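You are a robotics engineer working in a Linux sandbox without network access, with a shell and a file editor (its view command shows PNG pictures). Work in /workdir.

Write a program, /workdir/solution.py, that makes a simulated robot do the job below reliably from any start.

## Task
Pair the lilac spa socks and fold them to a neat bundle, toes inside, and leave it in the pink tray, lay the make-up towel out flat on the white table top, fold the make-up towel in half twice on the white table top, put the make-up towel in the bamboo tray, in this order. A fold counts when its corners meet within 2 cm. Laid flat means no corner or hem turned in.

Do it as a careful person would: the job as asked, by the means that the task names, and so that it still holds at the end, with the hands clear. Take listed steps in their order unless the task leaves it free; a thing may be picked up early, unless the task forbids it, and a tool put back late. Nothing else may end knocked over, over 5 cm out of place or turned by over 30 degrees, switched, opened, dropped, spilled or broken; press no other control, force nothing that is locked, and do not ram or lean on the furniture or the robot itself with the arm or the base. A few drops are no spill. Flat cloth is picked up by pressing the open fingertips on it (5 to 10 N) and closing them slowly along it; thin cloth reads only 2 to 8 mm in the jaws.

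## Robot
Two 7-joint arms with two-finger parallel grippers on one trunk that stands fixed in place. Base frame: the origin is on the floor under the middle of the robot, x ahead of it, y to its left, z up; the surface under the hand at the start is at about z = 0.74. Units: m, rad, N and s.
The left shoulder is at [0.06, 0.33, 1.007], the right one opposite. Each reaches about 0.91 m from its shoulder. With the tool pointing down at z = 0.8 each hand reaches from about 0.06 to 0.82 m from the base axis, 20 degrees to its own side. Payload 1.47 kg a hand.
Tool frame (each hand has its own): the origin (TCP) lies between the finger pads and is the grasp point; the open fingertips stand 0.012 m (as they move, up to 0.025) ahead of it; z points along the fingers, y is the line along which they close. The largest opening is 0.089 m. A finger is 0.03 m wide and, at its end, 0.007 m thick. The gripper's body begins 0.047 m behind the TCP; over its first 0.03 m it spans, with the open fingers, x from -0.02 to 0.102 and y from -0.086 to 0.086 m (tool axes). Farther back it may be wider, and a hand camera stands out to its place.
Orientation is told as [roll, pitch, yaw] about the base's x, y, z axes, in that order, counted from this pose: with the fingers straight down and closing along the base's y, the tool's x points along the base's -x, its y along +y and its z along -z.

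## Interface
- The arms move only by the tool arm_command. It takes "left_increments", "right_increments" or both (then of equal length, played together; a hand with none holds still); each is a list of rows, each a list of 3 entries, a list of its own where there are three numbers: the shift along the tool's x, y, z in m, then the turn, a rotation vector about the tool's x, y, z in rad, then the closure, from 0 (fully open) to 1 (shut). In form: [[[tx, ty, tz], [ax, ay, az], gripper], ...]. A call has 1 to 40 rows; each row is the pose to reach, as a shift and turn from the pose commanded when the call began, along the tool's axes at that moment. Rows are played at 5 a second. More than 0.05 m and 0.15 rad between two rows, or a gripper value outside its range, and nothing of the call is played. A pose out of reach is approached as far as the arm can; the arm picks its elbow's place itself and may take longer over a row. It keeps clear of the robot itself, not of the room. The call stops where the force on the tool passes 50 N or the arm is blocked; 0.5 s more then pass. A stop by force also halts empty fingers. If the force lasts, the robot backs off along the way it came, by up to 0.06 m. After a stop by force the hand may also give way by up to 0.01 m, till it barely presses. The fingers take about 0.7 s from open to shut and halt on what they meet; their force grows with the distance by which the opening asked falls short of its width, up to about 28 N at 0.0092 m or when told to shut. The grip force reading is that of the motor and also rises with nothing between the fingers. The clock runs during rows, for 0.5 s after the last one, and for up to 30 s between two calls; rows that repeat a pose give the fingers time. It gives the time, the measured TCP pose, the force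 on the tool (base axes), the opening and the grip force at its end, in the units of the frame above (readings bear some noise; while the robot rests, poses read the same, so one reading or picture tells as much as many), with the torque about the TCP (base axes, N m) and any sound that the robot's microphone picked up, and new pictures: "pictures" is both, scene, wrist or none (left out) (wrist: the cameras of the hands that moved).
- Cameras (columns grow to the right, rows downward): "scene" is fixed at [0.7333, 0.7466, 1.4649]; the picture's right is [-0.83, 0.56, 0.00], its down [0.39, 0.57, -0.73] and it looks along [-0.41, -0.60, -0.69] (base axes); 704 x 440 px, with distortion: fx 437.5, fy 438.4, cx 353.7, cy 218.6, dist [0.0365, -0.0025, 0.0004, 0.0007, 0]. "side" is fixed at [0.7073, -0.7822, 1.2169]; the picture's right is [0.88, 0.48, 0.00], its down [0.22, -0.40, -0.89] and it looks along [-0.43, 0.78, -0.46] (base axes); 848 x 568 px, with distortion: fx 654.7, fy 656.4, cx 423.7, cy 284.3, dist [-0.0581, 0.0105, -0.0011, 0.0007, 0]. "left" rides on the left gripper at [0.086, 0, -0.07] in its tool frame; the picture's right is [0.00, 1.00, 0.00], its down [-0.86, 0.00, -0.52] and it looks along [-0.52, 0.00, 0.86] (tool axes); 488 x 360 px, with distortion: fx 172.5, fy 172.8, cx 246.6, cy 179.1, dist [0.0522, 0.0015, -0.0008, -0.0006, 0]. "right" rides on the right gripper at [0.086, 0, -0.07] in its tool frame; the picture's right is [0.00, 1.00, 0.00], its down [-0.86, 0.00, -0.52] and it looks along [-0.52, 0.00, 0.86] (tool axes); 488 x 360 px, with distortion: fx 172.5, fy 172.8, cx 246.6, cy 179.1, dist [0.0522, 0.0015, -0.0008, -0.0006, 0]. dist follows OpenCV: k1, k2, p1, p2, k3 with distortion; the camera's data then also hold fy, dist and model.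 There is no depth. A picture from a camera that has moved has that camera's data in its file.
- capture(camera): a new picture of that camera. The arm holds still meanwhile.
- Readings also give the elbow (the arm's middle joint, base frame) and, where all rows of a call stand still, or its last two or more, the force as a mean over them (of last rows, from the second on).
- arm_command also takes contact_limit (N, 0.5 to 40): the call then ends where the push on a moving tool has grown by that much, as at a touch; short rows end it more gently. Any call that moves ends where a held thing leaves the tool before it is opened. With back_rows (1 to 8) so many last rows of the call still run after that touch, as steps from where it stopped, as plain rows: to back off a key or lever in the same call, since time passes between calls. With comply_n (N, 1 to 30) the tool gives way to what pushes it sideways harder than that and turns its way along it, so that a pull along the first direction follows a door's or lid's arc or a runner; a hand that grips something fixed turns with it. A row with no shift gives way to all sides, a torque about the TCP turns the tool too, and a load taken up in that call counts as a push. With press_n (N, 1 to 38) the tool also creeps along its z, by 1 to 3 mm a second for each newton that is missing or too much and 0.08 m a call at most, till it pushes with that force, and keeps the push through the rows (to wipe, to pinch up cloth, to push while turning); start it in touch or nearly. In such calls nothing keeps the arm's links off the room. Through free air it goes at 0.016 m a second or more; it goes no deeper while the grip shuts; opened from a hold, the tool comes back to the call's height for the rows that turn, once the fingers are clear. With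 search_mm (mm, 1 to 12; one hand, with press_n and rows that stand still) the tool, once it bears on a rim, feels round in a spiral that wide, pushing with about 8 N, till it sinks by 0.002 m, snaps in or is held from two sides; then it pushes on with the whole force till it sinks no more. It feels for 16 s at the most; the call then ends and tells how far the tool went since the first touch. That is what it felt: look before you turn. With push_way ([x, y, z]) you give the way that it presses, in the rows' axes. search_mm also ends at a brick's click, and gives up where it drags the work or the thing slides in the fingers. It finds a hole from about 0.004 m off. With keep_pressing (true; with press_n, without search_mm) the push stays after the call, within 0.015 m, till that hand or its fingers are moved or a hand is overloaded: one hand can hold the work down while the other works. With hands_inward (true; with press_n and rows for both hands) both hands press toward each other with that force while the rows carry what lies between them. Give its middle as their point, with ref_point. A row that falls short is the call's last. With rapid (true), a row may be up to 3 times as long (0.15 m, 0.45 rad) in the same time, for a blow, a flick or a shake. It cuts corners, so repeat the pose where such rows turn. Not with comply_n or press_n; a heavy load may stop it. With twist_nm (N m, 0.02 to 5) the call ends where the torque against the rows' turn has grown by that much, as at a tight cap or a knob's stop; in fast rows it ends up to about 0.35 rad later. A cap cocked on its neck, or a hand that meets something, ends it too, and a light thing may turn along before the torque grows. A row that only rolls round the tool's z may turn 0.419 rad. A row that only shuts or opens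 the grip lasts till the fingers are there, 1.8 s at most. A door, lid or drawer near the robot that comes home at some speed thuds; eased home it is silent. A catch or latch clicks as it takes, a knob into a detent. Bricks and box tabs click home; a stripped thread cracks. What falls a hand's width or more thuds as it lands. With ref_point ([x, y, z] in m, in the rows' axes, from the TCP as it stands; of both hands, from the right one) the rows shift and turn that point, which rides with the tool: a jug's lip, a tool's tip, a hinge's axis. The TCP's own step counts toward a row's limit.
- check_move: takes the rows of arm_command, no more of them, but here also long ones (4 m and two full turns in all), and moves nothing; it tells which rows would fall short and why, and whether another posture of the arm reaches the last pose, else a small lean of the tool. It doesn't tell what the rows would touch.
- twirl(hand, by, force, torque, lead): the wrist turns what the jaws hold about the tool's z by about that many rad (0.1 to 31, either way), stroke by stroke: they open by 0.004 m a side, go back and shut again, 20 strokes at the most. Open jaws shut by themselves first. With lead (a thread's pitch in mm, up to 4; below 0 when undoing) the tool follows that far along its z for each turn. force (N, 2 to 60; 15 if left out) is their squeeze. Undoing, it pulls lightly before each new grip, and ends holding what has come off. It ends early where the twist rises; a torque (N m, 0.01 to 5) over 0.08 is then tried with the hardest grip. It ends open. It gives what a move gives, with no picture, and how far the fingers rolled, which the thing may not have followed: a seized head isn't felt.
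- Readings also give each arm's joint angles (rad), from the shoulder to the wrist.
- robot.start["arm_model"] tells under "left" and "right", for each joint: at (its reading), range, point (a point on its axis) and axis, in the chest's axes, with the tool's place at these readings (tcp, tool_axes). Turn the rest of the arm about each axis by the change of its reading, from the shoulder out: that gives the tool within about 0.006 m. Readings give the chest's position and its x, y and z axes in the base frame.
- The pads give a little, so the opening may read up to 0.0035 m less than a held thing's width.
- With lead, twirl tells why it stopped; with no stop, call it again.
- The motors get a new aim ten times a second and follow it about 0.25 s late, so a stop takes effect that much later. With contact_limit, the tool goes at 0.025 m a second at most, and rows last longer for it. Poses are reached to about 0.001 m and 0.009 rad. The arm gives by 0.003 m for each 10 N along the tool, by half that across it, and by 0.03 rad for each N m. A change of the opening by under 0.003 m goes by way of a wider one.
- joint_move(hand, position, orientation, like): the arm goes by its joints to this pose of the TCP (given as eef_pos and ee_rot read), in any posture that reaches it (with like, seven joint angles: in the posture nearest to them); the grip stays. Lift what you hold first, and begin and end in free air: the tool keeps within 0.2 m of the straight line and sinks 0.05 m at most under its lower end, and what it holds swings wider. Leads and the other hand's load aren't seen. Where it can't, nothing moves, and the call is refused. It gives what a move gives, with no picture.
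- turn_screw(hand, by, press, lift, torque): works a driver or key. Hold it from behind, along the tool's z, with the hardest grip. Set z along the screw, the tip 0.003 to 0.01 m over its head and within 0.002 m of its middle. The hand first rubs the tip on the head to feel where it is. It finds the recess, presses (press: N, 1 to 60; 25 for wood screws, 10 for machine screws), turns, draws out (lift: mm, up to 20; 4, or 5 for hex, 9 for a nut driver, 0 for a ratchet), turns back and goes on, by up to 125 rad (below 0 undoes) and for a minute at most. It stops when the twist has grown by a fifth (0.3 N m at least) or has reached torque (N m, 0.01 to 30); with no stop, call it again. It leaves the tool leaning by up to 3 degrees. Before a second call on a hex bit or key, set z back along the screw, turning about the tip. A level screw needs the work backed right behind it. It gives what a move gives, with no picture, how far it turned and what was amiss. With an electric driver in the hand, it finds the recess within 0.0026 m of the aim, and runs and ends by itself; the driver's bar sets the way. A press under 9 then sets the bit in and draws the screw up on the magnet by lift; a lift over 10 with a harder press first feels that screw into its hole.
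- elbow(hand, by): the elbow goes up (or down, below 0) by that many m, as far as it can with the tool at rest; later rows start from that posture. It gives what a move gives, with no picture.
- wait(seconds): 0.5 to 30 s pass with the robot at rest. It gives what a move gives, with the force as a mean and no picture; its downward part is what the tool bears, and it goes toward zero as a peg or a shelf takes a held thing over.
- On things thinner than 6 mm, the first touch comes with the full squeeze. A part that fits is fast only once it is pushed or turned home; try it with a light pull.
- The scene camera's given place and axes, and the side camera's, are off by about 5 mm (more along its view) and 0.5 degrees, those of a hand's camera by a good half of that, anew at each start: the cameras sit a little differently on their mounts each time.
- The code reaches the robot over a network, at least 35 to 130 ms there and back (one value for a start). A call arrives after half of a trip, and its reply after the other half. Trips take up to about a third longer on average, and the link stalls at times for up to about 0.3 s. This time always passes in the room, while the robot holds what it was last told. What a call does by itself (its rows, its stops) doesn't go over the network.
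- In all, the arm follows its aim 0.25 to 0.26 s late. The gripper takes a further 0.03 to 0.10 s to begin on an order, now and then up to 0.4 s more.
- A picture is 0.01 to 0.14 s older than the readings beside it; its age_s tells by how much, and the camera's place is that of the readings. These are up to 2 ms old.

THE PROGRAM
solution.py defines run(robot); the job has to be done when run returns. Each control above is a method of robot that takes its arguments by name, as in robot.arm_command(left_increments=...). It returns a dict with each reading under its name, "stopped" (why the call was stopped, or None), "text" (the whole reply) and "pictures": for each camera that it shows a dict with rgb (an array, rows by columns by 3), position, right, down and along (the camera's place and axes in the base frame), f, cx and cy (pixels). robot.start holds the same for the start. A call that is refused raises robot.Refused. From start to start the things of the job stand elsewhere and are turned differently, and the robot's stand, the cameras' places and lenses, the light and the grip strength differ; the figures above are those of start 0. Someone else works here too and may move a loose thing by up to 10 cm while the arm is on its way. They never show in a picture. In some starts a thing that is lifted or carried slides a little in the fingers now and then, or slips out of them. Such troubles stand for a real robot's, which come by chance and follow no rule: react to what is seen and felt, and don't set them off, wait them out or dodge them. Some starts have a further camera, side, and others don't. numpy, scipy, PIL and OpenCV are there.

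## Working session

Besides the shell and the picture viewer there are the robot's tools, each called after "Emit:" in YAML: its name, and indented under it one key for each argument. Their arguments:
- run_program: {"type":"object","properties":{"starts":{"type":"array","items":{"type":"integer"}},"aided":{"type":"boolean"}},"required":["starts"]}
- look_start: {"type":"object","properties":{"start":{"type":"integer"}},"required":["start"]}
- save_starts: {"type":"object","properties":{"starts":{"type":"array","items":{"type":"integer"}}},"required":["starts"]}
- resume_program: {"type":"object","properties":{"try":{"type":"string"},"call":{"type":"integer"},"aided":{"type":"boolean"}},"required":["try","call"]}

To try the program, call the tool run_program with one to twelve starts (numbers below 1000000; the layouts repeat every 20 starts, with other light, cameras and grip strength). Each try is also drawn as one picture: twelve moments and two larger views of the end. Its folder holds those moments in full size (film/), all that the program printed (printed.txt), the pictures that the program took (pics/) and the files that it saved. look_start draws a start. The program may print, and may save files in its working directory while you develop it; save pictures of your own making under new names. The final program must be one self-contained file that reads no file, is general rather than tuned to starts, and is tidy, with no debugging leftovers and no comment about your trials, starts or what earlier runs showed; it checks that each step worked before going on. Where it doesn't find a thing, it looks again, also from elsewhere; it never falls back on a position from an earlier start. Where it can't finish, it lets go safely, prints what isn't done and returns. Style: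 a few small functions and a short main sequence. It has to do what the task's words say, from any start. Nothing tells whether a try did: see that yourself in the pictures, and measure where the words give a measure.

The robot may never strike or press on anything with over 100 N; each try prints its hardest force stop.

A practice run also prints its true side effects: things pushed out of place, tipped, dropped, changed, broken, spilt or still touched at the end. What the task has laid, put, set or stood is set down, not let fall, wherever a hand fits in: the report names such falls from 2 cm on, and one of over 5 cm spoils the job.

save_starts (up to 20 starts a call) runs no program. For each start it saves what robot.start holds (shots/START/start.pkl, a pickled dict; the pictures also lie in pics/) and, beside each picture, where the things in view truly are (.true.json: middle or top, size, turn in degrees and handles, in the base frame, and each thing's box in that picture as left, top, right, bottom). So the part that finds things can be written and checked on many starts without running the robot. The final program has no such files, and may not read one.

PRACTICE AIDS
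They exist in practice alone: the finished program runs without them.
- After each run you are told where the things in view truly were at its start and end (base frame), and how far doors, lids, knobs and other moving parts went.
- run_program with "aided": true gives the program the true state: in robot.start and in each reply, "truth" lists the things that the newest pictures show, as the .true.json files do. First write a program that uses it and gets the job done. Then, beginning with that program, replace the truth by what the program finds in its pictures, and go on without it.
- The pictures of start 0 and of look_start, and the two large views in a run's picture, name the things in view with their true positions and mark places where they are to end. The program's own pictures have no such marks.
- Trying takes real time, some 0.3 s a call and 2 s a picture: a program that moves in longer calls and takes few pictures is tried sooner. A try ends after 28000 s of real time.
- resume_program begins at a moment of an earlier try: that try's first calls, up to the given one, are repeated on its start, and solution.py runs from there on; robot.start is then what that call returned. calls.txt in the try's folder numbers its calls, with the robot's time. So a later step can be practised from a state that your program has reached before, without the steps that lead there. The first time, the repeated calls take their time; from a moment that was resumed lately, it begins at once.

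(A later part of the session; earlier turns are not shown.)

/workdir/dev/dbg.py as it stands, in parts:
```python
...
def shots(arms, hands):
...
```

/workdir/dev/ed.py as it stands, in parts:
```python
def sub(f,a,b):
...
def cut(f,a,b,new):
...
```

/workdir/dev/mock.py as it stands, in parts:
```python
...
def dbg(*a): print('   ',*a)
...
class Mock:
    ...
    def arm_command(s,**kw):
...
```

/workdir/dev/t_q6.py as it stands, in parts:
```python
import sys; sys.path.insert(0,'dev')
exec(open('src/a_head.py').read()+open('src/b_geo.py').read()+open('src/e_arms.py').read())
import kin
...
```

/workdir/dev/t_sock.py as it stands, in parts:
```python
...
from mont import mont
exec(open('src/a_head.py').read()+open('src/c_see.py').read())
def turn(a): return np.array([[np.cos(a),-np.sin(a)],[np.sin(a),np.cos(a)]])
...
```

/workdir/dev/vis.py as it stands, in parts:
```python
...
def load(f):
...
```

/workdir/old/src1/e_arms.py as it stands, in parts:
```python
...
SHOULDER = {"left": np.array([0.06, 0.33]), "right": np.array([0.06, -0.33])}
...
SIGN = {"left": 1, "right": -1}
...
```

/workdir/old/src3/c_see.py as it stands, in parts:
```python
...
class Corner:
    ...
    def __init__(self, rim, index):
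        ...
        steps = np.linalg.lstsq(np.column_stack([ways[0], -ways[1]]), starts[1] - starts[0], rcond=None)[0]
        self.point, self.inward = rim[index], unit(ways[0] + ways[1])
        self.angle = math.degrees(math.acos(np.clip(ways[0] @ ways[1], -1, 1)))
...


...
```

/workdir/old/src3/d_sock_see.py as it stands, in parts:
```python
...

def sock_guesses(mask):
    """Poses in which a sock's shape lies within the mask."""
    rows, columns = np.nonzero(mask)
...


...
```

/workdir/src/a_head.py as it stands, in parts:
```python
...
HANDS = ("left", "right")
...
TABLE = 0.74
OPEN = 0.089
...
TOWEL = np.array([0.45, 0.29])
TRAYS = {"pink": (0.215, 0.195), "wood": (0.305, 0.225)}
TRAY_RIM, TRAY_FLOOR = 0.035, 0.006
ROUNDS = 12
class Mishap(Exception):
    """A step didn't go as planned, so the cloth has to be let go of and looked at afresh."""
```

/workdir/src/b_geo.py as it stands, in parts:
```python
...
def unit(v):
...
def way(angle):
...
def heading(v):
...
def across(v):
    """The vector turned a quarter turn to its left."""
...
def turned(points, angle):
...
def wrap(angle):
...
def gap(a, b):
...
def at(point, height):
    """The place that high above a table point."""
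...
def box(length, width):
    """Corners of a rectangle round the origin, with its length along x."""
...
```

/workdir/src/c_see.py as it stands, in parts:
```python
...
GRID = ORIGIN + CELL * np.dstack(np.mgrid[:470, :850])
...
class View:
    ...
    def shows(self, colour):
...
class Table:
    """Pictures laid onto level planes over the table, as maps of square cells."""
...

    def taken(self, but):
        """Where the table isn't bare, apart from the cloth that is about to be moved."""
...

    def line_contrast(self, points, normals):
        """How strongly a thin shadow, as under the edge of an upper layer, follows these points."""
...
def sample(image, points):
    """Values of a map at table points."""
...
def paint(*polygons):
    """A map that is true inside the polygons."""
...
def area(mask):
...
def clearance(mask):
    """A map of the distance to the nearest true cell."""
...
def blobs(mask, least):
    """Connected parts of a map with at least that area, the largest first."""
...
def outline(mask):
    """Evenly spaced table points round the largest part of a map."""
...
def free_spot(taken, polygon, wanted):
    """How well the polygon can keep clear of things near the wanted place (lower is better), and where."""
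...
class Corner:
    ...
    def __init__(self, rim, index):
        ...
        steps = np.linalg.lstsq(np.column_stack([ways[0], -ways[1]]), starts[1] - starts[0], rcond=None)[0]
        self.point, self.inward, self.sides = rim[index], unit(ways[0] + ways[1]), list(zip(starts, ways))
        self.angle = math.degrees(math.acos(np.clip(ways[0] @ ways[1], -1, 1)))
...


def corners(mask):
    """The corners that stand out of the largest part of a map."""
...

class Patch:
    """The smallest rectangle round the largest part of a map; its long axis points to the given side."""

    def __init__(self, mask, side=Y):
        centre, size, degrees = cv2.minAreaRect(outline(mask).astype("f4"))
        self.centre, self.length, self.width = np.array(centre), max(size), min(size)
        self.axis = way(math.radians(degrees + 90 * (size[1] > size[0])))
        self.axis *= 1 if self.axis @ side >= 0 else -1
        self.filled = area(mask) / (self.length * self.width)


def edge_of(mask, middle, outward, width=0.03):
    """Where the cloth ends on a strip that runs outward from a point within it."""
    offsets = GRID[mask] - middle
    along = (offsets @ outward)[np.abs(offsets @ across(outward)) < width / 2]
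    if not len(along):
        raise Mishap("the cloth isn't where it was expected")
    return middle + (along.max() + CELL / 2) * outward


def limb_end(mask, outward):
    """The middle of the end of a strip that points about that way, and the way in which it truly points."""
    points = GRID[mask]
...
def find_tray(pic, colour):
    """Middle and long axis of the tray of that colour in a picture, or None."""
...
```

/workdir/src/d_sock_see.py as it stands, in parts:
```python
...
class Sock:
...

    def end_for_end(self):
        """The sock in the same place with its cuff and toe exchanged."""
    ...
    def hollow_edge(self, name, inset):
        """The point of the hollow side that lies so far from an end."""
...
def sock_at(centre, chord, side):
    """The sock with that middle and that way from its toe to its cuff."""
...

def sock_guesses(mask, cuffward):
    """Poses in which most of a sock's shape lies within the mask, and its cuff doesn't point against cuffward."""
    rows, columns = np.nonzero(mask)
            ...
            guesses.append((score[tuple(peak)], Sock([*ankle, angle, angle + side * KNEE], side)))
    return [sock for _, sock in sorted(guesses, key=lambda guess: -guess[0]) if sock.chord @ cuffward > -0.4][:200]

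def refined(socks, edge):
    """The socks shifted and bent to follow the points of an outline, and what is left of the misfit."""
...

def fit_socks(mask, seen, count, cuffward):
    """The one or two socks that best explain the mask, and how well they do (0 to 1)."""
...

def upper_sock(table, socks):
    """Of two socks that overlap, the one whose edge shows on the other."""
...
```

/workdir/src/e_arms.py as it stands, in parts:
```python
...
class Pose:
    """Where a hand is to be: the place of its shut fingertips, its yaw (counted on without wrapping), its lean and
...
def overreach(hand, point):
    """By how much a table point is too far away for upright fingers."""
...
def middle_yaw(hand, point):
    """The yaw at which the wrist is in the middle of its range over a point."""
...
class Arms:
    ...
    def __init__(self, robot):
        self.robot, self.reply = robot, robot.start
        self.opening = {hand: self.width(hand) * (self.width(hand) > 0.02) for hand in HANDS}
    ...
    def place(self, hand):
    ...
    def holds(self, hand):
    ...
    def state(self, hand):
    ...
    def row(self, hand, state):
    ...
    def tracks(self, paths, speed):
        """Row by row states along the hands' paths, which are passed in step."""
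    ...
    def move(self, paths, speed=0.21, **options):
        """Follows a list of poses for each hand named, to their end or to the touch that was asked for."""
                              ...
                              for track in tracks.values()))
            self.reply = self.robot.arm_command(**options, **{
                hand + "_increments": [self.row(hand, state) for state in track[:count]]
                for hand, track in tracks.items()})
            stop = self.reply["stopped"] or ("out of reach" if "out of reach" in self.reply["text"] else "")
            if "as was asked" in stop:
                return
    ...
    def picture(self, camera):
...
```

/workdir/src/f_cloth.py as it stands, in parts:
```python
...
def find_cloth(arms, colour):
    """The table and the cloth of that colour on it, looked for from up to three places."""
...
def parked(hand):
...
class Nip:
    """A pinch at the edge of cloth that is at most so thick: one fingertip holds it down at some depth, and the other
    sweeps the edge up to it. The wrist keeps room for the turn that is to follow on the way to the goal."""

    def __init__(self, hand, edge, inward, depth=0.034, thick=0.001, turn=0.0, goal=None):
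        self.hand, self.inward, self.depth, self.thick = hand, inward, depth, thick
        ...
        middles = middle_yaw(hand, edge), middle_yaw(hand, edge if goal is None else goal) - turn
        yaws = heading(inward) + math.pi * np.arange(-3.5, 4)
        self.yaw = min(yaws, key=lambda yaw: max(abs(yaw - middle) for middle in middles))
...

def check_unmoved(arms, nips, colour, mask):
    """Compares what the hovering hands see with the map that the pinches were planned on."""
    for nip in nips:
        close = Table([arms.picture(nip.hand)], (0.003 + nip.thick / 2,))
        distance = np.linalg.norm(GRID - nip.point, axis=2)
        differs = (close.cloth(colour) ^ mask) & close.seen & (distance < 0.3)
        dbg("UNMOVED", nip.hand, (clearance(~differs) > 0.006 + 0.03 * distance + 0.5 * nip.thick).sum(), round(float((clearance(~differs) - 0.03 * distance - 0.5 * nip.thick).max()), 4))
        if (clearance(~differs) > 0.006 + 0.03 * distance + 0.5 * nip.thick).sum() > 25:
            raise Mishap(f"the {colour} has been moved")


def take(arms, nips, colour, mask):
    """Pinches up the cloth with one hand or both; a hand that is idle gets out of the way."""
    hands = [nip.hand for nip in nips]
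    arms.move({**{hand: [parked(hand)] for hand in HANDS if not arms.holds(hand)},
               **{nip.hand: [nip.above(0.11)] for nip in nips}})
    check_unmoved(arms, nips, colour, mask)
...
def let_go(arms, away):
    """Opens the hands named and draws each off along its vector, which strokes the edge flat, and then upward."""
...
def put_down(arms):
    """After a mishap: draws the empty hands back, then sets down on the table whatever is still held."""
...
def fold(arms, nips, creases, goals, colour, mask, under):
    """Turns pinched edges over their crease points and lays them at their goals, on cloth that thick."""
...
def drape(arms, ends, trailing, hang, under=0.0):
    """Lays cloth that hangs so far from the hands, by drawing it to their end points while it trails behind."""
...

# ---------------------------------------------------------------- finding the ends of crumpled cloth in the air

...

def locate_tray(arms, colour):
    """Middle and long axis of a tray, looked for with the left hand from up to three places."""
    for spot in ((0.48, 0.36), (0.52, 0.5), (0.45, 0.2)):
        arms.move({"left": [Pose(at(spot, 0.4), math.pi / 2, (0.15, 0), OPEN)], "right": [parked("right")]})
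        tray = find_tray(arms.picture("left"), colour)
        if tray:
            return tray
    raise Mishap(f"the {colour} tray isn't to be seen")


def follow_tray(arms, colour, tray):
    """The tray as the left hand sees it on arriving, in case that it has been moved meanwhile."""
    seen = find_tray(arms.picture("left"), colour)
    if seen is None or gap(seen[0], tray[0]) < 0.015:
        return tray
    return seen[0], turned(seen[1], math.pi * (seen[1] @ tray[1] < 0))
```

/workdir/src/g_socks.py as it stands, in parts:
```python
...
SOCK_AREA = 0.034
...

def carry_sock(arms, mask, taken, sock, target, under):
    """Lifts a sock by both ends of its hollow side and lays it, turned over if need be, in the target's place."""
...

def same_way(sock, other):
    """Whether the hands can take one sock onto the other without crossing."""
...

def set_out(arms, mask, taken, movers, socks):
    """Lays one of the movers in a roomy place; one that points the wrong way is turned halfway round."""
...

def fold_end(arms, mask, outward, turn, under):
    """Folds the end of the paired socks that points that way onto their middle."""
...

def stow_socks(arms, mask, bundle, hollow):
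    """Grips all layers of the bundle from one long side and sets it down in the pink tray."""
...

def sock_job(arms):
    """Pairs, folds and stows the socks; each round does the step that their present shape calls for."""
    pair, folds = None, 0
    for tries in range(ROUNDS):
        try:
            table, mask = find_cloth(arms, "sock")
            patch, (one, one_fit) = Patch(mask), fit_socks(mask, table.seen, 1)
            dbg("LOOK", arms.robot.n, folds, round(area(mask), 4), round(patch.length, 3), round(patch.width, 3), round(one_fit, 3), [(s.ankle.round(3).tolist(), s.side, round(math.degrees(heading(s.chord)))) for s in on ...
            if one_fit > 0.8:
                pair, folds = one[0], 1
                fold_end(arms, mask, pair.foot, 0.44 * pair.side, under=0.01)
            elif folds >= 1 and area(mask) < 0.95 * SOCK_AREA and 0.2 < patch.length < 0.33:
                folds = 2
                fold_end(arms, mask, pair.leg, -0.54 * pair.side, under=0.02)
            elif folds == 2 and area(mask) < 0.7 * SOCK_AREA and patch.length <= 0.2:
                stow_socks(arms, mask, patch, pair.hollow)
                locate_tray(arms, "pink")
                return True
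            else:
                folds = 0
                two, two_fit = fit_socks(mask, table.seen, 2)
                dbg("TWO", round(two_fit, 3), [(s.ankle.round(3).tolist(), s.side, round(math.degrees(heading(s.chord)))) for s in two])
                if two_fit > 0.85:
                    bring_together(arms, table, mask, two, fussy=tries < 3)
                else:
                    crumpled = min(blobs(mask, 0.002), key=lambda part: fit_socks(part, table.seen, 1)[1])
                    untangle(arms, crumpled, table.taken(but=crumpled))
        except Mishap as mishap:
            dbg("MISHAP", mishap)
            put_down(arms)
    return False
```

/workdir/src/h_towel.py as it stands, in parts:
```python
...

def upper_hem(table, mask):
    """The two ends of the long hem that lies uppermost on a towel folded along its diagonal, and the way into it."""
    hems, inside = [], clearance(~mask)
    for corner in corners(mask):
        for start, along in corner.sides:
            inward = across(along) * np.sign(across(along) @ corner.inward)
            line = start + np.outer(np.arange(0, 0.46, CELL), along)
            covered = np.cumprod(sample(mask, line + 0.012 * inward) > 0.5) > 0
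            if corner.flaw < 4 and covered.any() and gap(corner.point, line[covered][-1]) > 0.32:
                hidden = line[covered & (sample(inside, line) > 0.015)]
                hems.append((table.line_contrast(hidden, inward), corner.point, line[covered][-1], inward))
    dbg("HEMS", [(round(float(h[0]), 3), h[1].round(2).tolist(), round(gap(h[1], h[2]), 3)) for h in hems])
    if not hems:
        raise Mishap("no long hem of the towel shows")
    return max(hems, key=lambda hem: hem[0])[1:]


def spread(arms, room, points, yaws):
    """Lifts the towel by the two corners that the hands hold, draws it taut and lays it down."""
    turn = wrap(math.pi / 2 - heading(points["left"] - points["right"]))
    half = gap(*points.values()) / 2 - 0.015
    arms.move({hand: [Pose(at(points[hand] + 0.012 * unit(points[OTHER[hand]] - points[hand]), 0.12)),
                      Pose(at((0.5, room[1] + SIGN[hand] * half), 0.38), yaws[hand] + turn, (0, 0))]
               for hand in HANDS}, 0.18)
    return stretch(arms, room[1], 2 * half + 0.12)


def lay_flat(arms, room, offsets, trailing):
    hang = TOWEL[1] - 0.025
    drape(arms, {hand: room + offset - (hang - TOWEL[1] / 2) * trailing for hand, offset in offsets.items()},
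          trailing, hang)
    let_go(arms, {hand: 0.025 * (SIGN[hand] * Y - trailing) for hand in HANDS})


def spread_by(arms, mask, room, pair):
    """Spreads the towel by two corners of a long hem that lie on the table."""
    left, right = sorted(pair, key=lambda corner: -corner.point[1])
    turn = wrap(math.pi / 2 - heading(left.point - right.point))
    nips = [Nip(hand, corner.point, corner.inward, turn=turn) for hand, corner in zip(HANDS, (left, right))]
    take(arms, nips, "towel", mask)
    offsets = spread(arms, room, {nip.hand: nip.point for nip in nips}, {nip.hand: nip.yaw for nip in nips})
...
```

View /workdir/dev/a.png

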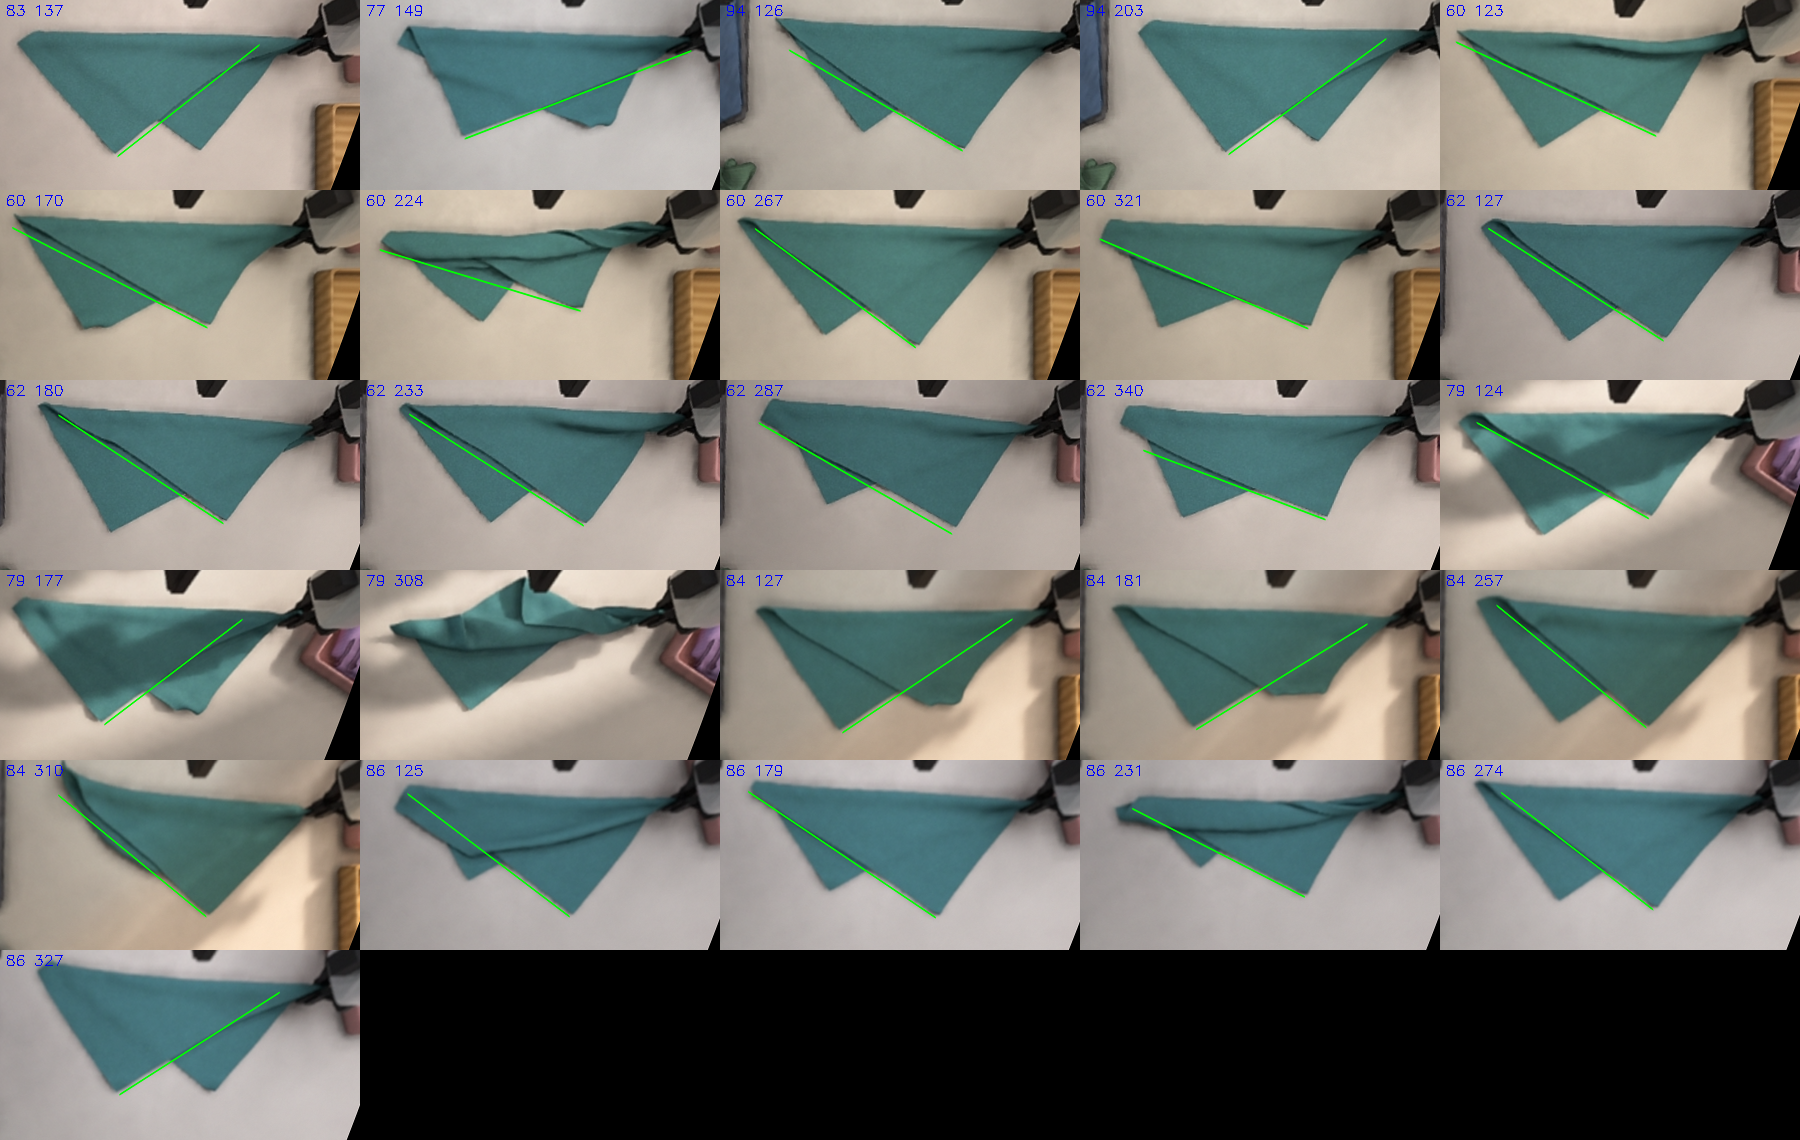

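```bash
cd /workdir; python - <<'E'
import pickle
d=pickle.load(open('shots/0/start.pkl','rb')); print([j['range'] for j in d['arm_model']['left']['joints']] if 'joints' in d['arm_model']['left'] else d['arm_model']['left'].keys())
E
cat > /tmp/e.py <<'E'
exec(open('/workdir/dev/ed.py').read())
# ---- seeing
sub('c_see.py','self.point, self.inward, self.sides = rim[index], unit(ways[0] + ways[1]), list(zip(starts, ways))','self.point, self.inward = rim[index], unit(ways[0] + ways[1])')
cut('c_see.py','class Patch','def edge_of','''class Patch:
    """The smallest rectangle round the largest part of a map; its long axis points to the given side."""

    def __init__(self, mask, side=Y):
        self.rim = outline(mask)
        centre, size, degrees = cv2.minAreaRect(self.rim.astype("f4"))
        self.centre, self.length, self.width = np.array(centre), max(size), min(size)
        self.axis = way(math.radians(degrees + 90 * (size[1] > size[0])))
        self.axis *= 1 if self.axis @ side >= 0 else -1
        self.filled = area(mask) / (self.length * self.width)

    def farthest(self, outward):
        """The point of the outline that lies farthest that way."""
        return self.rim[np.argmax(self.rim @ outward)]

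    def measures(self, length, width, less, more):
        """Whether the cloth fills a rectangle of that size, give or take so much."""
        excess = np.array([self.length - length, self.width - width])
        return self.filled > 0.86 and np.all(excess > -less) and np.all(excess < more)


''')
sub('d_sock_see.py','''def sock_guesses(mask, cuffward):
    """Poses in which most of a sock's shape lies within the mask, and its cuff doesn't point against cuffward."""''','''def sock_guesses(mask):
    """Poses in which most of a sock's shape lies within the mask."""''')
sub('d_sock_see.py','key=lambda guess: -guess[0]) if sock.chord @ cuffward > -0.4][:200]','key=lambda guess: -guess[0])[:200]]')
cut('d_sock_see.py','def fit_socks','def upper_sock','''def fit_socks(mask, seen, count, like=None):
    """The one or two socks that best explain the mask, and how well they do (0 to 1). Where the outline leaves it
    open which end is the cuff, they point the same way as each other or as the sock given."""
    guesses = sock_guesses(mask)
    if len(guesses) < count:
        return [], 0.0
    thin = np.s_[::3, ::3]
    shapes = [np.packbits((paint(sock.shape) & seen)[thin]) for sock in guesses]
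    target = np.packbits(mask[thin])
    best = min(itertools.combinations(range(len(guesses)), count),
               key=lambda pick: np.bitwise_count((shapes[pick[0]] | shapes[pick[-1]]) ^ target).sum())
    edge = GRID[mask & ~ndimage.binary_erosion(mask | ~seen)]
    readings = itertools.product(*[(guesses[i], guesses[i].end_for_end()) for i in best])
    fits = [refined(socks, edge) for socks in readings]
    dbg("COSTS", [round(1000 * float(fit[0]), 2) for fit in fits])
    socks = min(fits, key=lambda fit: fit[0] - 1e-4 * fit[1][0].chord @ (like or fit[1][-1]).chord)[1]
    union = paint(*(sock.shape for sock in socks)) & seen
    return socks, (union & mask).sum() / (union | mask).sum()


''')
sub('d_sock_see.py','''    def end_for_end''','''    def flatness(self, mask):
        """The share of its shape that the cloth covers."""
        return mask[paint(self.shape)].mean()

    def end_for_end''')
# ---- arms
sub('e_arms.py','''            self.reply = self.robot.arm_command(**options, **{
                hand + "_increments": [self.row(hand, state) for state in track[:count]]
                for hand, track in tracks.items()})
            stop = self.reply["stopped"] or ("out of reach" if "out of reach" in self.reply["text"] else "")
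''','''            holding = [hand for hand, track in tracks.items() if self.holds(hand) and track[:count, 6].max() < 0.002]
            self.reply = self.robot.arm_command(**options, **{
                hand + "_increments": [self.row(hand, state) for state in track[:count]]
                for hand, track in tracks.items()})
            stop = self.reply["stopped"] or ("out of reach" if "out of reach" in self.reply["text"] else "")
            stop = stop if all(self.holds(hand) for hand in holding) else "the cloth slipped from the fingers"
''')
sub('e_arms.py','self.robot, self.reply = robot, robot.start','self.robot, self.reply, self.doubted = robot, robot.start, False')
# ---- cloth
sub('f_cloth.py','''The wrist keeps room for the turn that is to follow on the way to the goal."""''','''The wrist keeps room for the turn that is to follow on the way to the goal, and the
    camera keeps off the crowded side."""''')
sub('f_cloth.py','turn=0.0, goal=None):','turn=0.0, goal=None, crowded=(0, 0)):')
sub('f_cloth.py','yaws = heading(inward) + math.pi * np.arange(-3.5, 4)','yaws = [yaw for yaw in heading(inward) + math.pi * np.arange(-3.5, 4) if way(yaw) @ crowded >= 0]')
cut('f_cloth.py','def check_unmoved','def take','''def check_unmoved(arms, nips, colour, mask):
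    """Compares what the hovering hands see round their pinches with the map that these were planned on. A fresh map
    that shows the same as the one that was doubted last is trusted."""
    if (arms.doubted ^ mask).sum() < 0.06 * mask.sum():
        return
    for nip in nips:
        close = Table([arms.picture(nip.hand)], (0.003 + nip.thick / 2,))
        distance = np.linalg.norm(GRID - nip.point, axis=2)
        differs = (close.mask(colour) ^ mask) & close.seen & (distance < 0.13)
        dbg("UNMOVED", nip.hand, round(float((clearance(~differs) - 0.02 * distance - 0.3 * nip.thick).max()), 4))
        if (clearance(~differs) > 0.005 + 0.02 * distance + 0.3 * nip.thick).sum() > 10:
            arms.doubted = mask
            raise Mishap(f"the {colour} has been moved")


''')
i=open('/workdir/src/f_cloth.py').read()
air=i[i.index('# ---------------------------------------------------------------- finding the ends'):i.index('def locate_tray')]
cut('f_cloth.py','# ---------------------------------------------------------------- finding the ends',None,'''def locate_tray(arms, colour):
    """Middle and long axis of a tray, looked for with the left hand from up to three places."""
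    for spot in ((0.48, 0.36), (0.52, 0.5), (0.45, 0.2)):
        arms.move({"left": [Pose(at(spot, 0.4), math.pi / 2, (0.15, 0), OPEN)], "right": [parked("right")]})
        tray = find_tray(arms.picture("left"), colour)
        if tray:
            return tray
    raise Mishap(f"the {colour} tray isn't to be seen")


def follow_tray(arms, colour, centre, axis):
    """The tray as the left hand sees it on arriving, in case that it has been moved meanwhile."""
    seen = find_tray(arms.picture("left"), colour)
    return seen if seen and 0.015 < gap(seen[0], centre) < 0.14 else (centre, axis)


def half_turn(old, new):
    """The least turn that brings one axis into line with another."""
    return wrap(2 * (heading(new) - heading(old))) / 2


def stow(arms, colour, tray, mask, inward, thick, depth=0.068):
    """Grips all layers of folded cloth from one side and sets it down in a tray. Gives its outline there, or None
    if it doesn't lie inside."""
    pack, (centre, axis) = Patch(mask), locate_tray(arms, tray)
    turn = half_turn(pack.axis, axis)
    nip = Nip("left", edge_of(mask, pack.centre, -inward, 0.06), inward, depth, thick, turn, centre)
    hang = gap(nip.point, edge_of(mask, pack.centre, inward, 0.06))
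    take(arms, [nip], colour, mask)
    height = 0.06 + 1.3 * hang
    arms.move({"left": [Pose(at(nip.point + 0.3 * hang * inward, height), None, 0.3 * inward),
                        Pose(at(centre, height), nip.yaw + turn, (0, 0))]}, 0.13)
    centre, axis = follow_tray(arms, tray, centre, axis)
    shots(arms, [])
    turn += half_turn(turned(pack.axis, turn), axis)
    end, inward = centre + turned(nip.point - pack.centre, turn), turned(inward, turn)
    arms.move({"left": [Pose(at(end + (hang - 0.02) * inward, height), nip.yaw + turn, 0.3 * inward),
                        Pose(at(end + (hang - 0.02) * inward, hang + 0.02)),
                        Pose(at(end, TRAY_FLOOR + 0.01 + thick / 2), None, 0.25 * inward)]}, 0.08)
    shots(arms, ["left"])
    arms.move({"left": [Pose(at(end - 0.015 * inward, TRAY_FLOOR + 0.012 + thick / 2), opening=0.04)]})
    let_go(arms, {"left": 0 * inward})
    out = unit(centre - SHOULDER["left"])
    arms.move({"left": [Pose(at(centre - 0.08 * out, 0.3), middle_yaw("left", centre), 0.45 * out, OPEN)]})
    mask = Table([arms.picture("left")], (TRAY_FLOOR + 0.01,)).cloth(colour)
    beside = mask & ~paint(centre + turned(box(*TRAYS[tray]), heading(axis)))
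    dbg("TRAY", tray, "end", centre.round(3), round(area(beside), 4), mask.any() and [round(v, 3) for v in (Patch(mask).length, Patch(mask).width, Patch(mask).filled, pack.length, pack.width, pack.filled)])
    return Patch(mask) if mask.any() and area(beside) < 0.0005 else None


'''+air.rstrip('\n')+'\n\n\n')
# ---- socks
cut('g_socks.py','def carry_sock','def same_way','''def draw_out(arms, hand, taken, onward):
    """Lays a sock that hangs by one end along the table in a roomy place, with that end pointing onward."""
    room = free_spot(taken, box(0.2, 0.47), SOCK_PLACE)[1]
    yaw = math.pi * round((arms.state(hand)[3] + middle_yaw(hand, room)) / math.tau)
    arms.move({hand: [Pose(at(arms.place(hand), 0.41), None, (0, 0)), Pose(at(room, 0.42), yaw)]})
    drape(arms, {hand: room + 0.155 * onward}, -onward, 0.32)
    let_go(arms, {hand: 0.025 * onward})


def pull_out(arms, mask, taken, tip, outward, onward):
    """Peels a sock up by one end and lays it out elsewhere."""
    hand = "left" if tip[1] + 0.1 * onward[1] > 0 else "right"
    nip = Nip(hand, tip, -outward, 0.034, 0.005)
    take(arms, [nip], "sock", mask)
    arms.move({hand: [Pose(at(tip - 0.1 * outward, 0.14)), Pose(at(tip - 0.17 * outward, 0.3))]})
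    draw_out(arms, hand, taken, onward)


def side_of(sock, name):
    """The way along the table in which that end of the sock points."""
    return Y * np.sign(sock.end(name)[1][1])


def grip_place(mask, clear, sock, name):
    """How far from one end the hollow side can be pinched, and its edge there."""
    def worth(inset):
        edge = sock.hollow_edge(name, inset)
        cloth = sample(mask, edge - np.outer(np.arange(0.006, 0.06, 0.004), sock.hollow)).mean()
        return min(sample(clear, edge + 0.015 * sock.hollow)[0], 0.025) + 0.05 * min(cloth, 0.6)

    inset = max((0.015, 0.03, 0.045, 0.06), key=worth)
    own = mask & (clearance(paint(sock.shape)) < 0.008)
    return inset, edge_of(own, sock.hollow_edge(name, inset), sock.hollow, 0.006)


def carry_sock(arms, mask, taken, sock, target, other):
    """Lifts a sock by both ends of its hollow side and lays it, turned over if need be, in the target's place. If
    one end slips, the other hand lays the sock out."""
    taken, turn = taken | paint(other.shape), wrap(heading(target.chord) - heading(sock.chord))
    names, nips, ends = dict(ends_for_hands(sock, target)), [], {}
    for hand, name in names.items():
        inset, edge = grip_place(mask, clearance(taken), sock, name)
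        ends[hand] = target.hollow_edge(name, inset) - 0.027 * target.hollow
        nips.append(Nip(hand, edge, -sock.hollow, 0.03, 0.004, turn, ends[hand]))
    take(arms, nips, "sock", mask)
    try:
        arms.move({nip.hand: [Pose(at(nip.point + 0.005 * nip.inward, 0.035)),
                              Pose(at(nip.point + 0.06 * nip.inward, 0.185)),
                              Pose(at(ends[nip.hand] - 0.1 * target.hollow, 0.19), nip.yaw + turn, (0, 0))]
                   for nip in nips}, 0.15)
        drape(arms, ends, -target.hollow, SOCK_DROP, 0.003 * (target is other))
    except Mishap:
        empty, hand = sorted(HANDS, key=arms.holds)
        if arms.holds(empty) or not arms.holds(hand) or arms.place(hand)[2] < TABLE + 0.04:
            raise
        arms.move({empty: [Pose(arms.place(empty) + [0, 0, 0.1], opening=OPEN), parked(empty)]})
        return draw_out(arms, hand, taken, side_of(other, names[hand]))
    return let_go(arms, {hand: 0.025 * target.hollow for hand in HANDS})


''')
cut('g_socks.py','def set_out','def fold_end','''def set_out(arms, mask, taken, socks):
    """Lays one of the socks in a roomy place; one that points the wrong way is turned halfway round."""
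    options = []
    for sock, other in (socks, socks[::-1]):
        chords = [Y * np.sign((sock.chord + other.chord)[1])] if same_way(sock, other) else [X, -X]
        for chord, side in itertools.product(chords, (1, -1)):
            shape = sock_at(np.zeros(2), chord, side).shape
            cost, spot = free_spot(taken | paint(other.shape), shape + 0.12 * np.outer(shape @ chord, chord), SOCK_PLACE)
            target = sock_at(spot, chord, side)
            cost += sum(overreach(hand, target.hollow_edge(name, 0.015)) for hand, name in ends_for_hands(target, other))
            options.append((cost + max(0.88 - sock.flatness(mask), 0), sock, target, other))
    cost, sock, target, other = min(options, key=lambda option: option[0])
    dbg("SETOUT", round(float(cost), 3), sock.centre.round(3), target.centre.round(3), target.chord.round(1), target.side)
    carry_sock(arms, mask, taken, sock, target, other)


def part_socks(arms, table, mask, socks):
    """Takes the upper of two socks off the lower by its freer end."""
    upper = upper_sock(table, socks)
    lower = socks[socks[0] is upper]
    taken = table.taken(but=mask) | paint(lower.shape)
    name = max(("cuff", "toe"), key=lambda name: min(sample(clearance(paint(lower.shape)), upper.end(name)[0])[0], 0.05))
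    pull_out(arms, mask, taken, *upper.end(name), side_of(lower, name))


def bring_together(arms, table, mask, socks, fussy):
    """One step towards socks that lie on each other in a place with room to fold them; gives the lower one."""
    taken = table.taken(but=mask)

    def cramp(sock):
        room = sample(clearance(taken), [sock.cuff, sock.toe]).min()
        dbg("BASE?", sock.centre.round(3), round(float(room), 3), round(sock.flatness(mask), 2))
        return (max(0.06 - room, 0) / 0.03 + (abs(sock.centre[0] - SOCK_PLACE[0]) / 0.19) ** 3 + abs(sock.chord[0]) ** 4
                + max(0.88 - sock.flatness(mask), 0) / 0.05)

    base, sock = sorted(socks, key=cramp)
    if area(paint(base.shape) & paint(sock.shape)) > 0.004:
        part_socks(arms, table, mask, socks)
    elif same_way(sock, base) and (cramp(base) < 1 or not fussy):
        carry_sock(arms, mask, taken, sock, base, base)
    else:
        set_out(arms, mask, taken, socks)
    return base


def untangle(arms, table, mask, onward):
    """Draws the more crumpled sock out by one tip. What trails is a true end, to be taken the next time."""
    part = min(blobs(mask, 0.002), key=lambda part: fit_socks(part, table.seen, 1)[1])
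    heap = Patch(part, onward)
    tip = heap.farthest(heap.axis)
    outward = unit(tip - GRID[part & (np.linalg.norm(GRID - tip, axis=2) < 0.06)].mean(0))
    pull_out(arms, mask, table.taken(but=part), tip, outward, onward)


''')
cut('g_socks.py','def stow_socks',None,'''def sock_job(arms):
    """Pairs, folds and stows the socks; each round does the step that their present shape calls for."""
    pair, folds = None, 0
    for tries in range(ROUNDS):
        try:
            table, mask = find_cloth(arms, "sock")
            patch, (one, one_fit) = Patch(mask), fit_socks(mask, table.seen, 1, pair)
            dbg("LOOK", arms.robot.n, folds, round(area(mask), 4), round(patch.length, 3), round(patch.width, 3), round(one_fit, 3), [(s.ankle.round(3).tolist(), s.side, round(math.degrees(heading(s.chord)))) for s in one])
            if one_fit > 0.8:
                pair, folds = one[0], 1
                fold_end(arms, mask, pair.foot, 0.44 * pair.side, under=0.01)
            elif folds >= 1 and area(mask) < 0.95 * SOCK_AREA and 0.2 < patch.length < 0.33:
                folds = 2
                fold_end(arms, mask, pair.leg, -0.54 * pair.side, under=0.02)
            elif folds == 2 and area(mask) < 0.7 * SOCK_AREA and patch.length <= 0.2:
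                inward = across(patch.axis) * -np.sign(across(patch.axis) @ pair.hollow)
                if stow(arms, "sock", "pink", mask, inward, 0.022):
                    return True
            else:
                folds = 0
                two, two_fit = fit_socks(mask, table.seen, 2)
                dbg("TWO", round(two_fit, 3), [(s.ankle.round(3).tolist(), s.side, round(math.degrees(heading(s.chord))), round(s.flatness(mask), 2)) for s in two])
                if two_fit > 0.7 and min(sock.flatness(mask) for sock in two) > 0.65:
                    pair = bring_together(arms, table, mask, two, fussy=tries < 4)
                else:
                    untangle(arms, table, mask, Y * (-1) ** tries)
        except Mishap as mishap:
            dbg("MISHAP", mishap)
            put_down(arms)
    return False


''')
# ---- towel
cut('h_towel.py','def upper_hem',None,'''def upper_hem(table, mask):
    """The two ends of the long hem that lies uppermost on a towel folded along its diagonal, and the way into it."""
    rim, inside, hems = outline(mask)[::2], clearance(~mask), []
    ends = rim[list(np.unravel_index(spatial.distance.cdist(rim, rim).argmax(), (len(rim),) * 2))]
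    for corner in corners(mask):
        near, far = sorted(ends, key=lambda end: gap(end, corner.point))
        if gap(near, corner.point) > 0.17 and gap(far, corner.point) > 0.33:
            line, inward = np.linspace(corner.point, far, 200), across(unit(far - corner.point))
            hidden = line[sample(inside, line) > 0.015]
            contrast = table.line_contrast(hidden, inward) if len(hidden) > 30 else 0.03
            hems.append((contrast, corner.point, far, inward * np.sign(inward @ corner.inward)))
    dbg("HEMS", [(round(float(h[0]), 3), h[1].round(2).tolist(), round(gap(h[1], h[2]), 3)) for h in hems])
    if not hems:
        raise Mishap("no long hem of the towel shows")
    return max(hems, key=lambda hem: hem[0])[1:]


def spread_by(arms, mask, room, one, two, inward):
    """Lifts the towel by the two ends of a long hem, draws it taut and lays it down trailing behind."""
    left, right = sorted((one, two), key=lambda end: -end[1])
    along, turn = unit(left - right), wrap(math.pi / 2 - heading(left - right))
    nips = [Nip(hand, end + 0.01 * inward, -SIGN[hand] * along, 0.034, 0.003, turn)
            for hand, end in zip(HANDS, (left, right))]
    take(arms, nips, "towel", mask)
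    half, trailing = gap(left, right) / 2 - 0.05, X * np.sign(turned(inward, turn)[0])
    arms.move({nip.hand: [Pose(at(nip.point + 0.012 * nip.inward + 0.03 * inward, 0.12)),
                          Pose(at((0.5, room[1] + SIGN[nip.hand] * half), 0.38), nip.yaw + turn, (0, 0))]
               for nip in nips}, 0.18)
    offsets, hang = stretch(arms, room[1], 2 * half + 0.12), TOWEL[1] - 0.012
    drape(arms, {hand: room + offset - (hang - TOWEL[1] / 2) * trailing for hand, offset in offsets.items()},
          trailing, hang)
    let_go(arms, {hand: 0.035 * SIGN[hand] * Y for hand in HANDS})


def open_out(arms, mask, taken, room, in_middle):
    """Finds a diagonal of the crumpled towel in the air, lays it down and spreads it by the hem that then shows."""
    offsets = hold_by_ends(arms, pick_up_heap(arms, mask, taken, in_middle), "towel", math.hypot(*TOWEL), room[1])
    drape(arms, {hand: room + offset - 0.1 * X for hand, offset in offsets.items()}, X, 0.25)
    let_go(arms, {hand: 0.025 * SIGN[hand] * Y for hand in HANDS})
    table, mask = find_cloth(arms, "towel")
    dbg("LOOK M")
    spread_by(arms, mask, room, *upper_hem(table, mask))


def flatten(arms, table, mask, tries):
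    """One step towards a towel that lies flat."""
    taken = table.taken(but=mask)
    room = free_spot(taken, box(0.33, 0.58), (0.5, -0.05))[1]
    dbg("ROOM", room)
    pairs = [(a.flaw + b.flaw + abs(gap(a.point, b.point) - TOWEL[0] + 0.006) / 0.01, a, b)
             for a, b in itertools.combinations(corners(mask), 2) if abs(unit(a.point - b.point)[1]) > 0.3]
    flaw, a, b = min(pairs, key=lambda entry: entry[0], default=(99, None, None))
    dbg("PAIR", flaw)
    if flaw < 7 and area(mask) > 0.65 * TOWEL.prod():
        inward = across(unit(a.point - b.point))
        spread_by(arms, mask, room, a.point, b.point, inward * np.sign(inward @ (a.inward + b.inward)))
    else:
        open_out(arms, mask, taken, room, in_middle=tries % 3 == 2)


def fold_away(arms, mask, patch, deep, thick):
    """Folds the near edge onto the far one."""
    nips, goals, left = [], [], across(deep)
    for hand in HANDS:
        near, far = (patch.farthest(SIGN[hand] * left + sign * deep) + 0.002 * sign * deep - 0.018 * SIGN[hand] * left
                     for sign in (-1, 1))
        nips.append(Nip(hand, near, unit(far - near), 0.034, thick, crowded=-SIGN[hand] * Y * (patch.length < 0.35)))
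        goals.append(far)
    creases = [(nip.point - nip.depth * nip.inward + goal) / 2 for nip, goal in zip(nips, goals)]
    fold(arms, nips, creases, goals, "towel", mask, under=0.001 + thick)


def fold_hanging(arms, mask, patch, hands):
    """Lifts the towel by the middles of its long edges, so that its halves hang together, and lays it down."""
    deep = -across(patch.axis)
    near, far = ((patch.farthest(sign * deep + patch.axis) + patch.farthest(sign * deep - patch.axis)) / 2
                 for sign in (-1, 1))
    near, far = edge_of(mask, near, -deep), edge_of(mask, far, deep)
    points = {"right": near + 0.012 * deep, "left": far - 0.012 * deep} if hands == 2 else {"left": (near + far) / 2}
    nips = [Nip(hand, point - 0.008 * patch.axis, patch.axis, 0.028, 0.0) for hand, point in points.items()]
    take(arms, nips, "towel", mask)
    hang, slack = TOWEL[0] / 2 - 0.02, {"left": -0.003 * deep, "right": 0.003 * deep}
    arms.move({nip.hand: [Pose(at(points[nip.hand] + slack[nip.hand], hang + 0.06), None, (0, 0))] for nip in nips}, 0.13)
    shots(arms, [])
    drape(arms, {hand: point + slack[hand] + 0.09 * patch.axis for hand, point in points.items()}, -patch.axis, hang)
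    let_go(arms, {hand: 0.03 * patch.axis for hand in points})


def towel_job(arms, variant="3s"):
    """Spreads, folds and stows the towel; each round does the step that its present shape calls for."""
    folds = 0
    for tries in range(ROUNDS):
        try:
            table, mask = find_cloth(arms, "towel")
            patch, found = Patch(mask), flat_corners(mask)
            dbg("LOOK", arms.robot.n, folds, round(area(mask), 4), round(patch.length, 3), round(patch.width, 3), round(patch.filled, 2), [(round(c.angle), round(1000 * c.missing)) for c in corners(mask)])
            if found:
                folds = 1
                fold_hanging(arms, mask, patch, 2) if variant[0] == "3" else fold_away(arms, mask, patch, -across(patch.axis), 0.001)
            elif folds >= 1 and variant[0] == "1" and patch.measures(TOWEL[0], TOWEL[1] / 2, 0.03, 0.035):
                folds = 2
                fold_hanging(arms, mask, patch, 1)
            elif folds >= 1 and variant[0] == "3" and patch.measures(TOWEL[1], TOWEL[0] / 2, 0.04, 0.035):
                folds = 2
                fold_away(arms, mask, patch, Patch(mask, X).axis, 0.004)
            elif folds == 2 and patch.length < 0.27 and patch.width < 0.19:
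                if variant[1] == "e":
                    stow(arms, "towel", "wood", mask, -patch.axis, 0.008, 0.04)
                else:
                    stow(arms, "towel", "wood", mask, -across(patch.axis), 0.008, 0.068 if variant[1] == "s" else 0.04)
                return True
            else:
                folds = 0
                flatten(arms, table, mask, tries)
        except Mishap as mishap:
            dbg("MISHAP", mishap)
            put_down(arms)
    return False


''')
E
python /tmp/e.py; cat dev/socks.py dev/mock.py dev/t_mock.py | head -150
```

```text
dict_keys(['at', 'range', 'point', 'axis', 'slides', 'tcp', 'tool_axes'])

def run(robot):
    try:
        print(sock_job(Arms(Spy(robot))))
    except SystemExit_:
        print("capped")
    except Exception:
        dbg(traceback.format_exc()); raise
exec(open('/workdir/dev/lib.py').read())
import kin
def dbg(*a): print('   ',*a)
COL={'sock':(150,125,185),'towel':(50,120,120),'pink':(205,140,150),'wood':(200,155,90)}
class Mock:
    class Refused(Exception): pass
    def __init__(s,k=0,ik=False):
        s.start=pickle.load(open(f'/workdir/shots/{k}/start.pkl','rb')); s.n=0; s.t=0; s.ik=ik
        s.r={k:v for k,v in s.start.items() if k!='pictures'}; s.polys=[]
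        s.q={h:np.array(s.r[h+'_joint angles']) for h in HANDS}
    def R(s,h): return Rotation.from_euler('xyz',s.r[h+'_ee_rot']).as_matrix()@DOWN
    def arm_command(s,**kw):
        s.r=dict(s.r); s.n+=1
        for h in HANDS:
            rows=kw.get(h+'_increments')
            if not rows: continue
            assert len(rows)<=40
            R,p=s.R(h),np.array(s.r[h+'_eef_pos']); a,b=np.zeros(3),Rotation.identity()
            for t,w,g in rows:
                w=Rotation.from_rotvec(w)
                assert gap(t,a)<0.05 and (w*b.inv()).magnitude()<0.15,(gap(t,a),(w*b.inv()).magnitude())
                a,b=np.array(t),w
                if s.ik:
                    q,e=kin.ik(h,p+R@a,R@b.as_matrix(),np.clip(s.q[h],*(np.array(kin.M[h]['range']).T+[[1e-4],[-1e-4]]))); s.q[h]=q
                    if e>0.003 or q[5]<0.1: print('   IK',s.n,h,(p+R@a).round(2),round(e,3),q.round(1))
            s.r[h+'_eef_pos']=p+R@a; s.r[h+'_ee_rot']=Rotation.from_matrix(R@b.as_matrix()@DOWN).as_euler('xyz')
            if 'press_n' in kw: s.r[h+'_eef_pos'][2]=min(s.r[h+'_eef_pos'][2],0.765)
            s.r[h+'_width']=max(OPEN*(1-g),0.004); s.r[h+'_force']=np.array([0,0,kw.get('press_n',0)]); n=len(rows)
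        s.t+=n/5+0.6; s.r.update(stopped=None,text='')
        return s.r
    def joint_move(s,hand,position,orientation,like):
        s.r=dict(s.r); s.r[hand+'_eef_pos']=np.array(position); s.r[hand+'_ee_rot']=np.array(orientation); s.r[hand+'_joint angles']=np.array(like); s.q[hand]=np.array(like); return s.r
    def capture(s,camera):
        p=dict(s.start['pictures'][camera]); R=s.R(camera)
        p.update(position=s.r[camera+'_eef_pos']+R@[0.086,0,-0.07],right=R@[0,1,0],down=R@unit([-0.86,0,-0.52]),along=R@unit([-0.52,0,0.86]),dist=np.zeros(5))
        v,u=np.mgrid[:360,:488]; d=p['along']+((u-p['cx'])/p['f'])[...,None]*p['right']+((v-p['cy'])/p['fy'])[...,None]*p['down']
        P=p['position']+d*((TABLE+0.004-p['position'][2])/np.minimum(d[...,2],-1e-3))[...,None]
        rgb=np.full((360,488,3),(200,190,180),'u1')
        for c,poly in s.polys: rgb[sample(paint(poly),P.reshape(-1,3)).reshape(360,488)>0.5]=COL[c]
        p['rgb']=rgb; return {'pictures':{camera:p}}
def trays(k):
    out=[]
    for t in {t['name']:t for f in glob.glob(f'/workdir/shots/{k}/pics/*.true.json') for t in json.load(open(f))['things']}.values():
        if 'tray' in t['name']:
            c='pink' if 'pink' in t['name'] else 'wood'; out.append((c,(t.get('centre') or t['top'])[:2]+turned(box(*TRAYS[c]),math.radians(t['yaw']))))
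    return out
exec(open('/workdir/dev/mock.py').read())
def setup(polys,k=0):
    m=Mock(k,len(sys.argv)>1); m.polys=trays(k)+polys; A=Arms(m); return (m,A)+find_cloth(A,polys[0][0])
a,b=sock_at(np.array([0.33,0.05]),way(1.9),-1),sock_at(np.array([0.6,0.0]),way(1.3),1)
for b in (sock_at(np.array([0.55,-0.05]),way(1.3),1),sock_at(np.array([0.55,0.0]),way(-1.3),1),sock_at(np.array([0.68,0.0]),way(1.3),1)):
    print('together'); m,A,T,mask=setup([('sock',a.shape),('sock',b.shape)]); two,q=fit_socks(mask,T.seen,2); bring_together(A,T,mask,two,True); print(m.t)
b=sock_at(np.array([0.53,0.0]),way(1.3),1)
print('fold'); m,A,T,mask=setup([('sock',b.shape)]); fold_end(A,mask,b.foot,0.44,0.012); survey(A); fold_end(A,mask,b.leg,-0.56,0.026); print(m.t)
print('stow'); m,A,T,mask=setup([('sock',b.ankle+turned(box(0.16,0.1),1.3))]); stow_socks(A,mask,Patch(mask),b.hollow); print(m.t)
tw=np.array([0.5,-0.05])+turned(box(0.45,0.29),1.5)
print('towel'); m,A,T,mask=setup([('towel',tw)]); f=flat_corners(mask); print(area(mask),[(c.angle,c.missing) for c in f]); fold_lengthwise(A,mask,f); print(m.t); survey(A); flatten(A,T,mask,0); print(m.t)
print('across'); m,A,T,mask=setup([('towel',np.array([0.57,-0.05])+turned(box(0.45,0.145),1.5))]); fold_across(A,mask,Patch(mask)); print(m.t)
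for k in (0,2,17,19,6):
    print('stow',k); m,A,T,mask=setup([('towel',np.array([0.57,0.06])+turned(box(0.225,0.145),1.5))],k); stow_towel(A,mask,Patch(mask)); print(m.t)
def lowest_tip(*a): return at(HANG,0.19)
print('open'); m,A,T,mask=setup([('towel',np.array([0.33,-0.25])+turned(box(0.2,0.2),1.0))])
try: flatten(A,T,mask,0)
except Mishap as e: print(e); put_down(A)
print(m.t)
print('untangle'); m,A,T,mask=setup([('sock',np.array([0.5,0.05])+turned(box(0.2,0.1),1.0))]); untangle(A,mask,T.taken(mask)); print(m.t)
```

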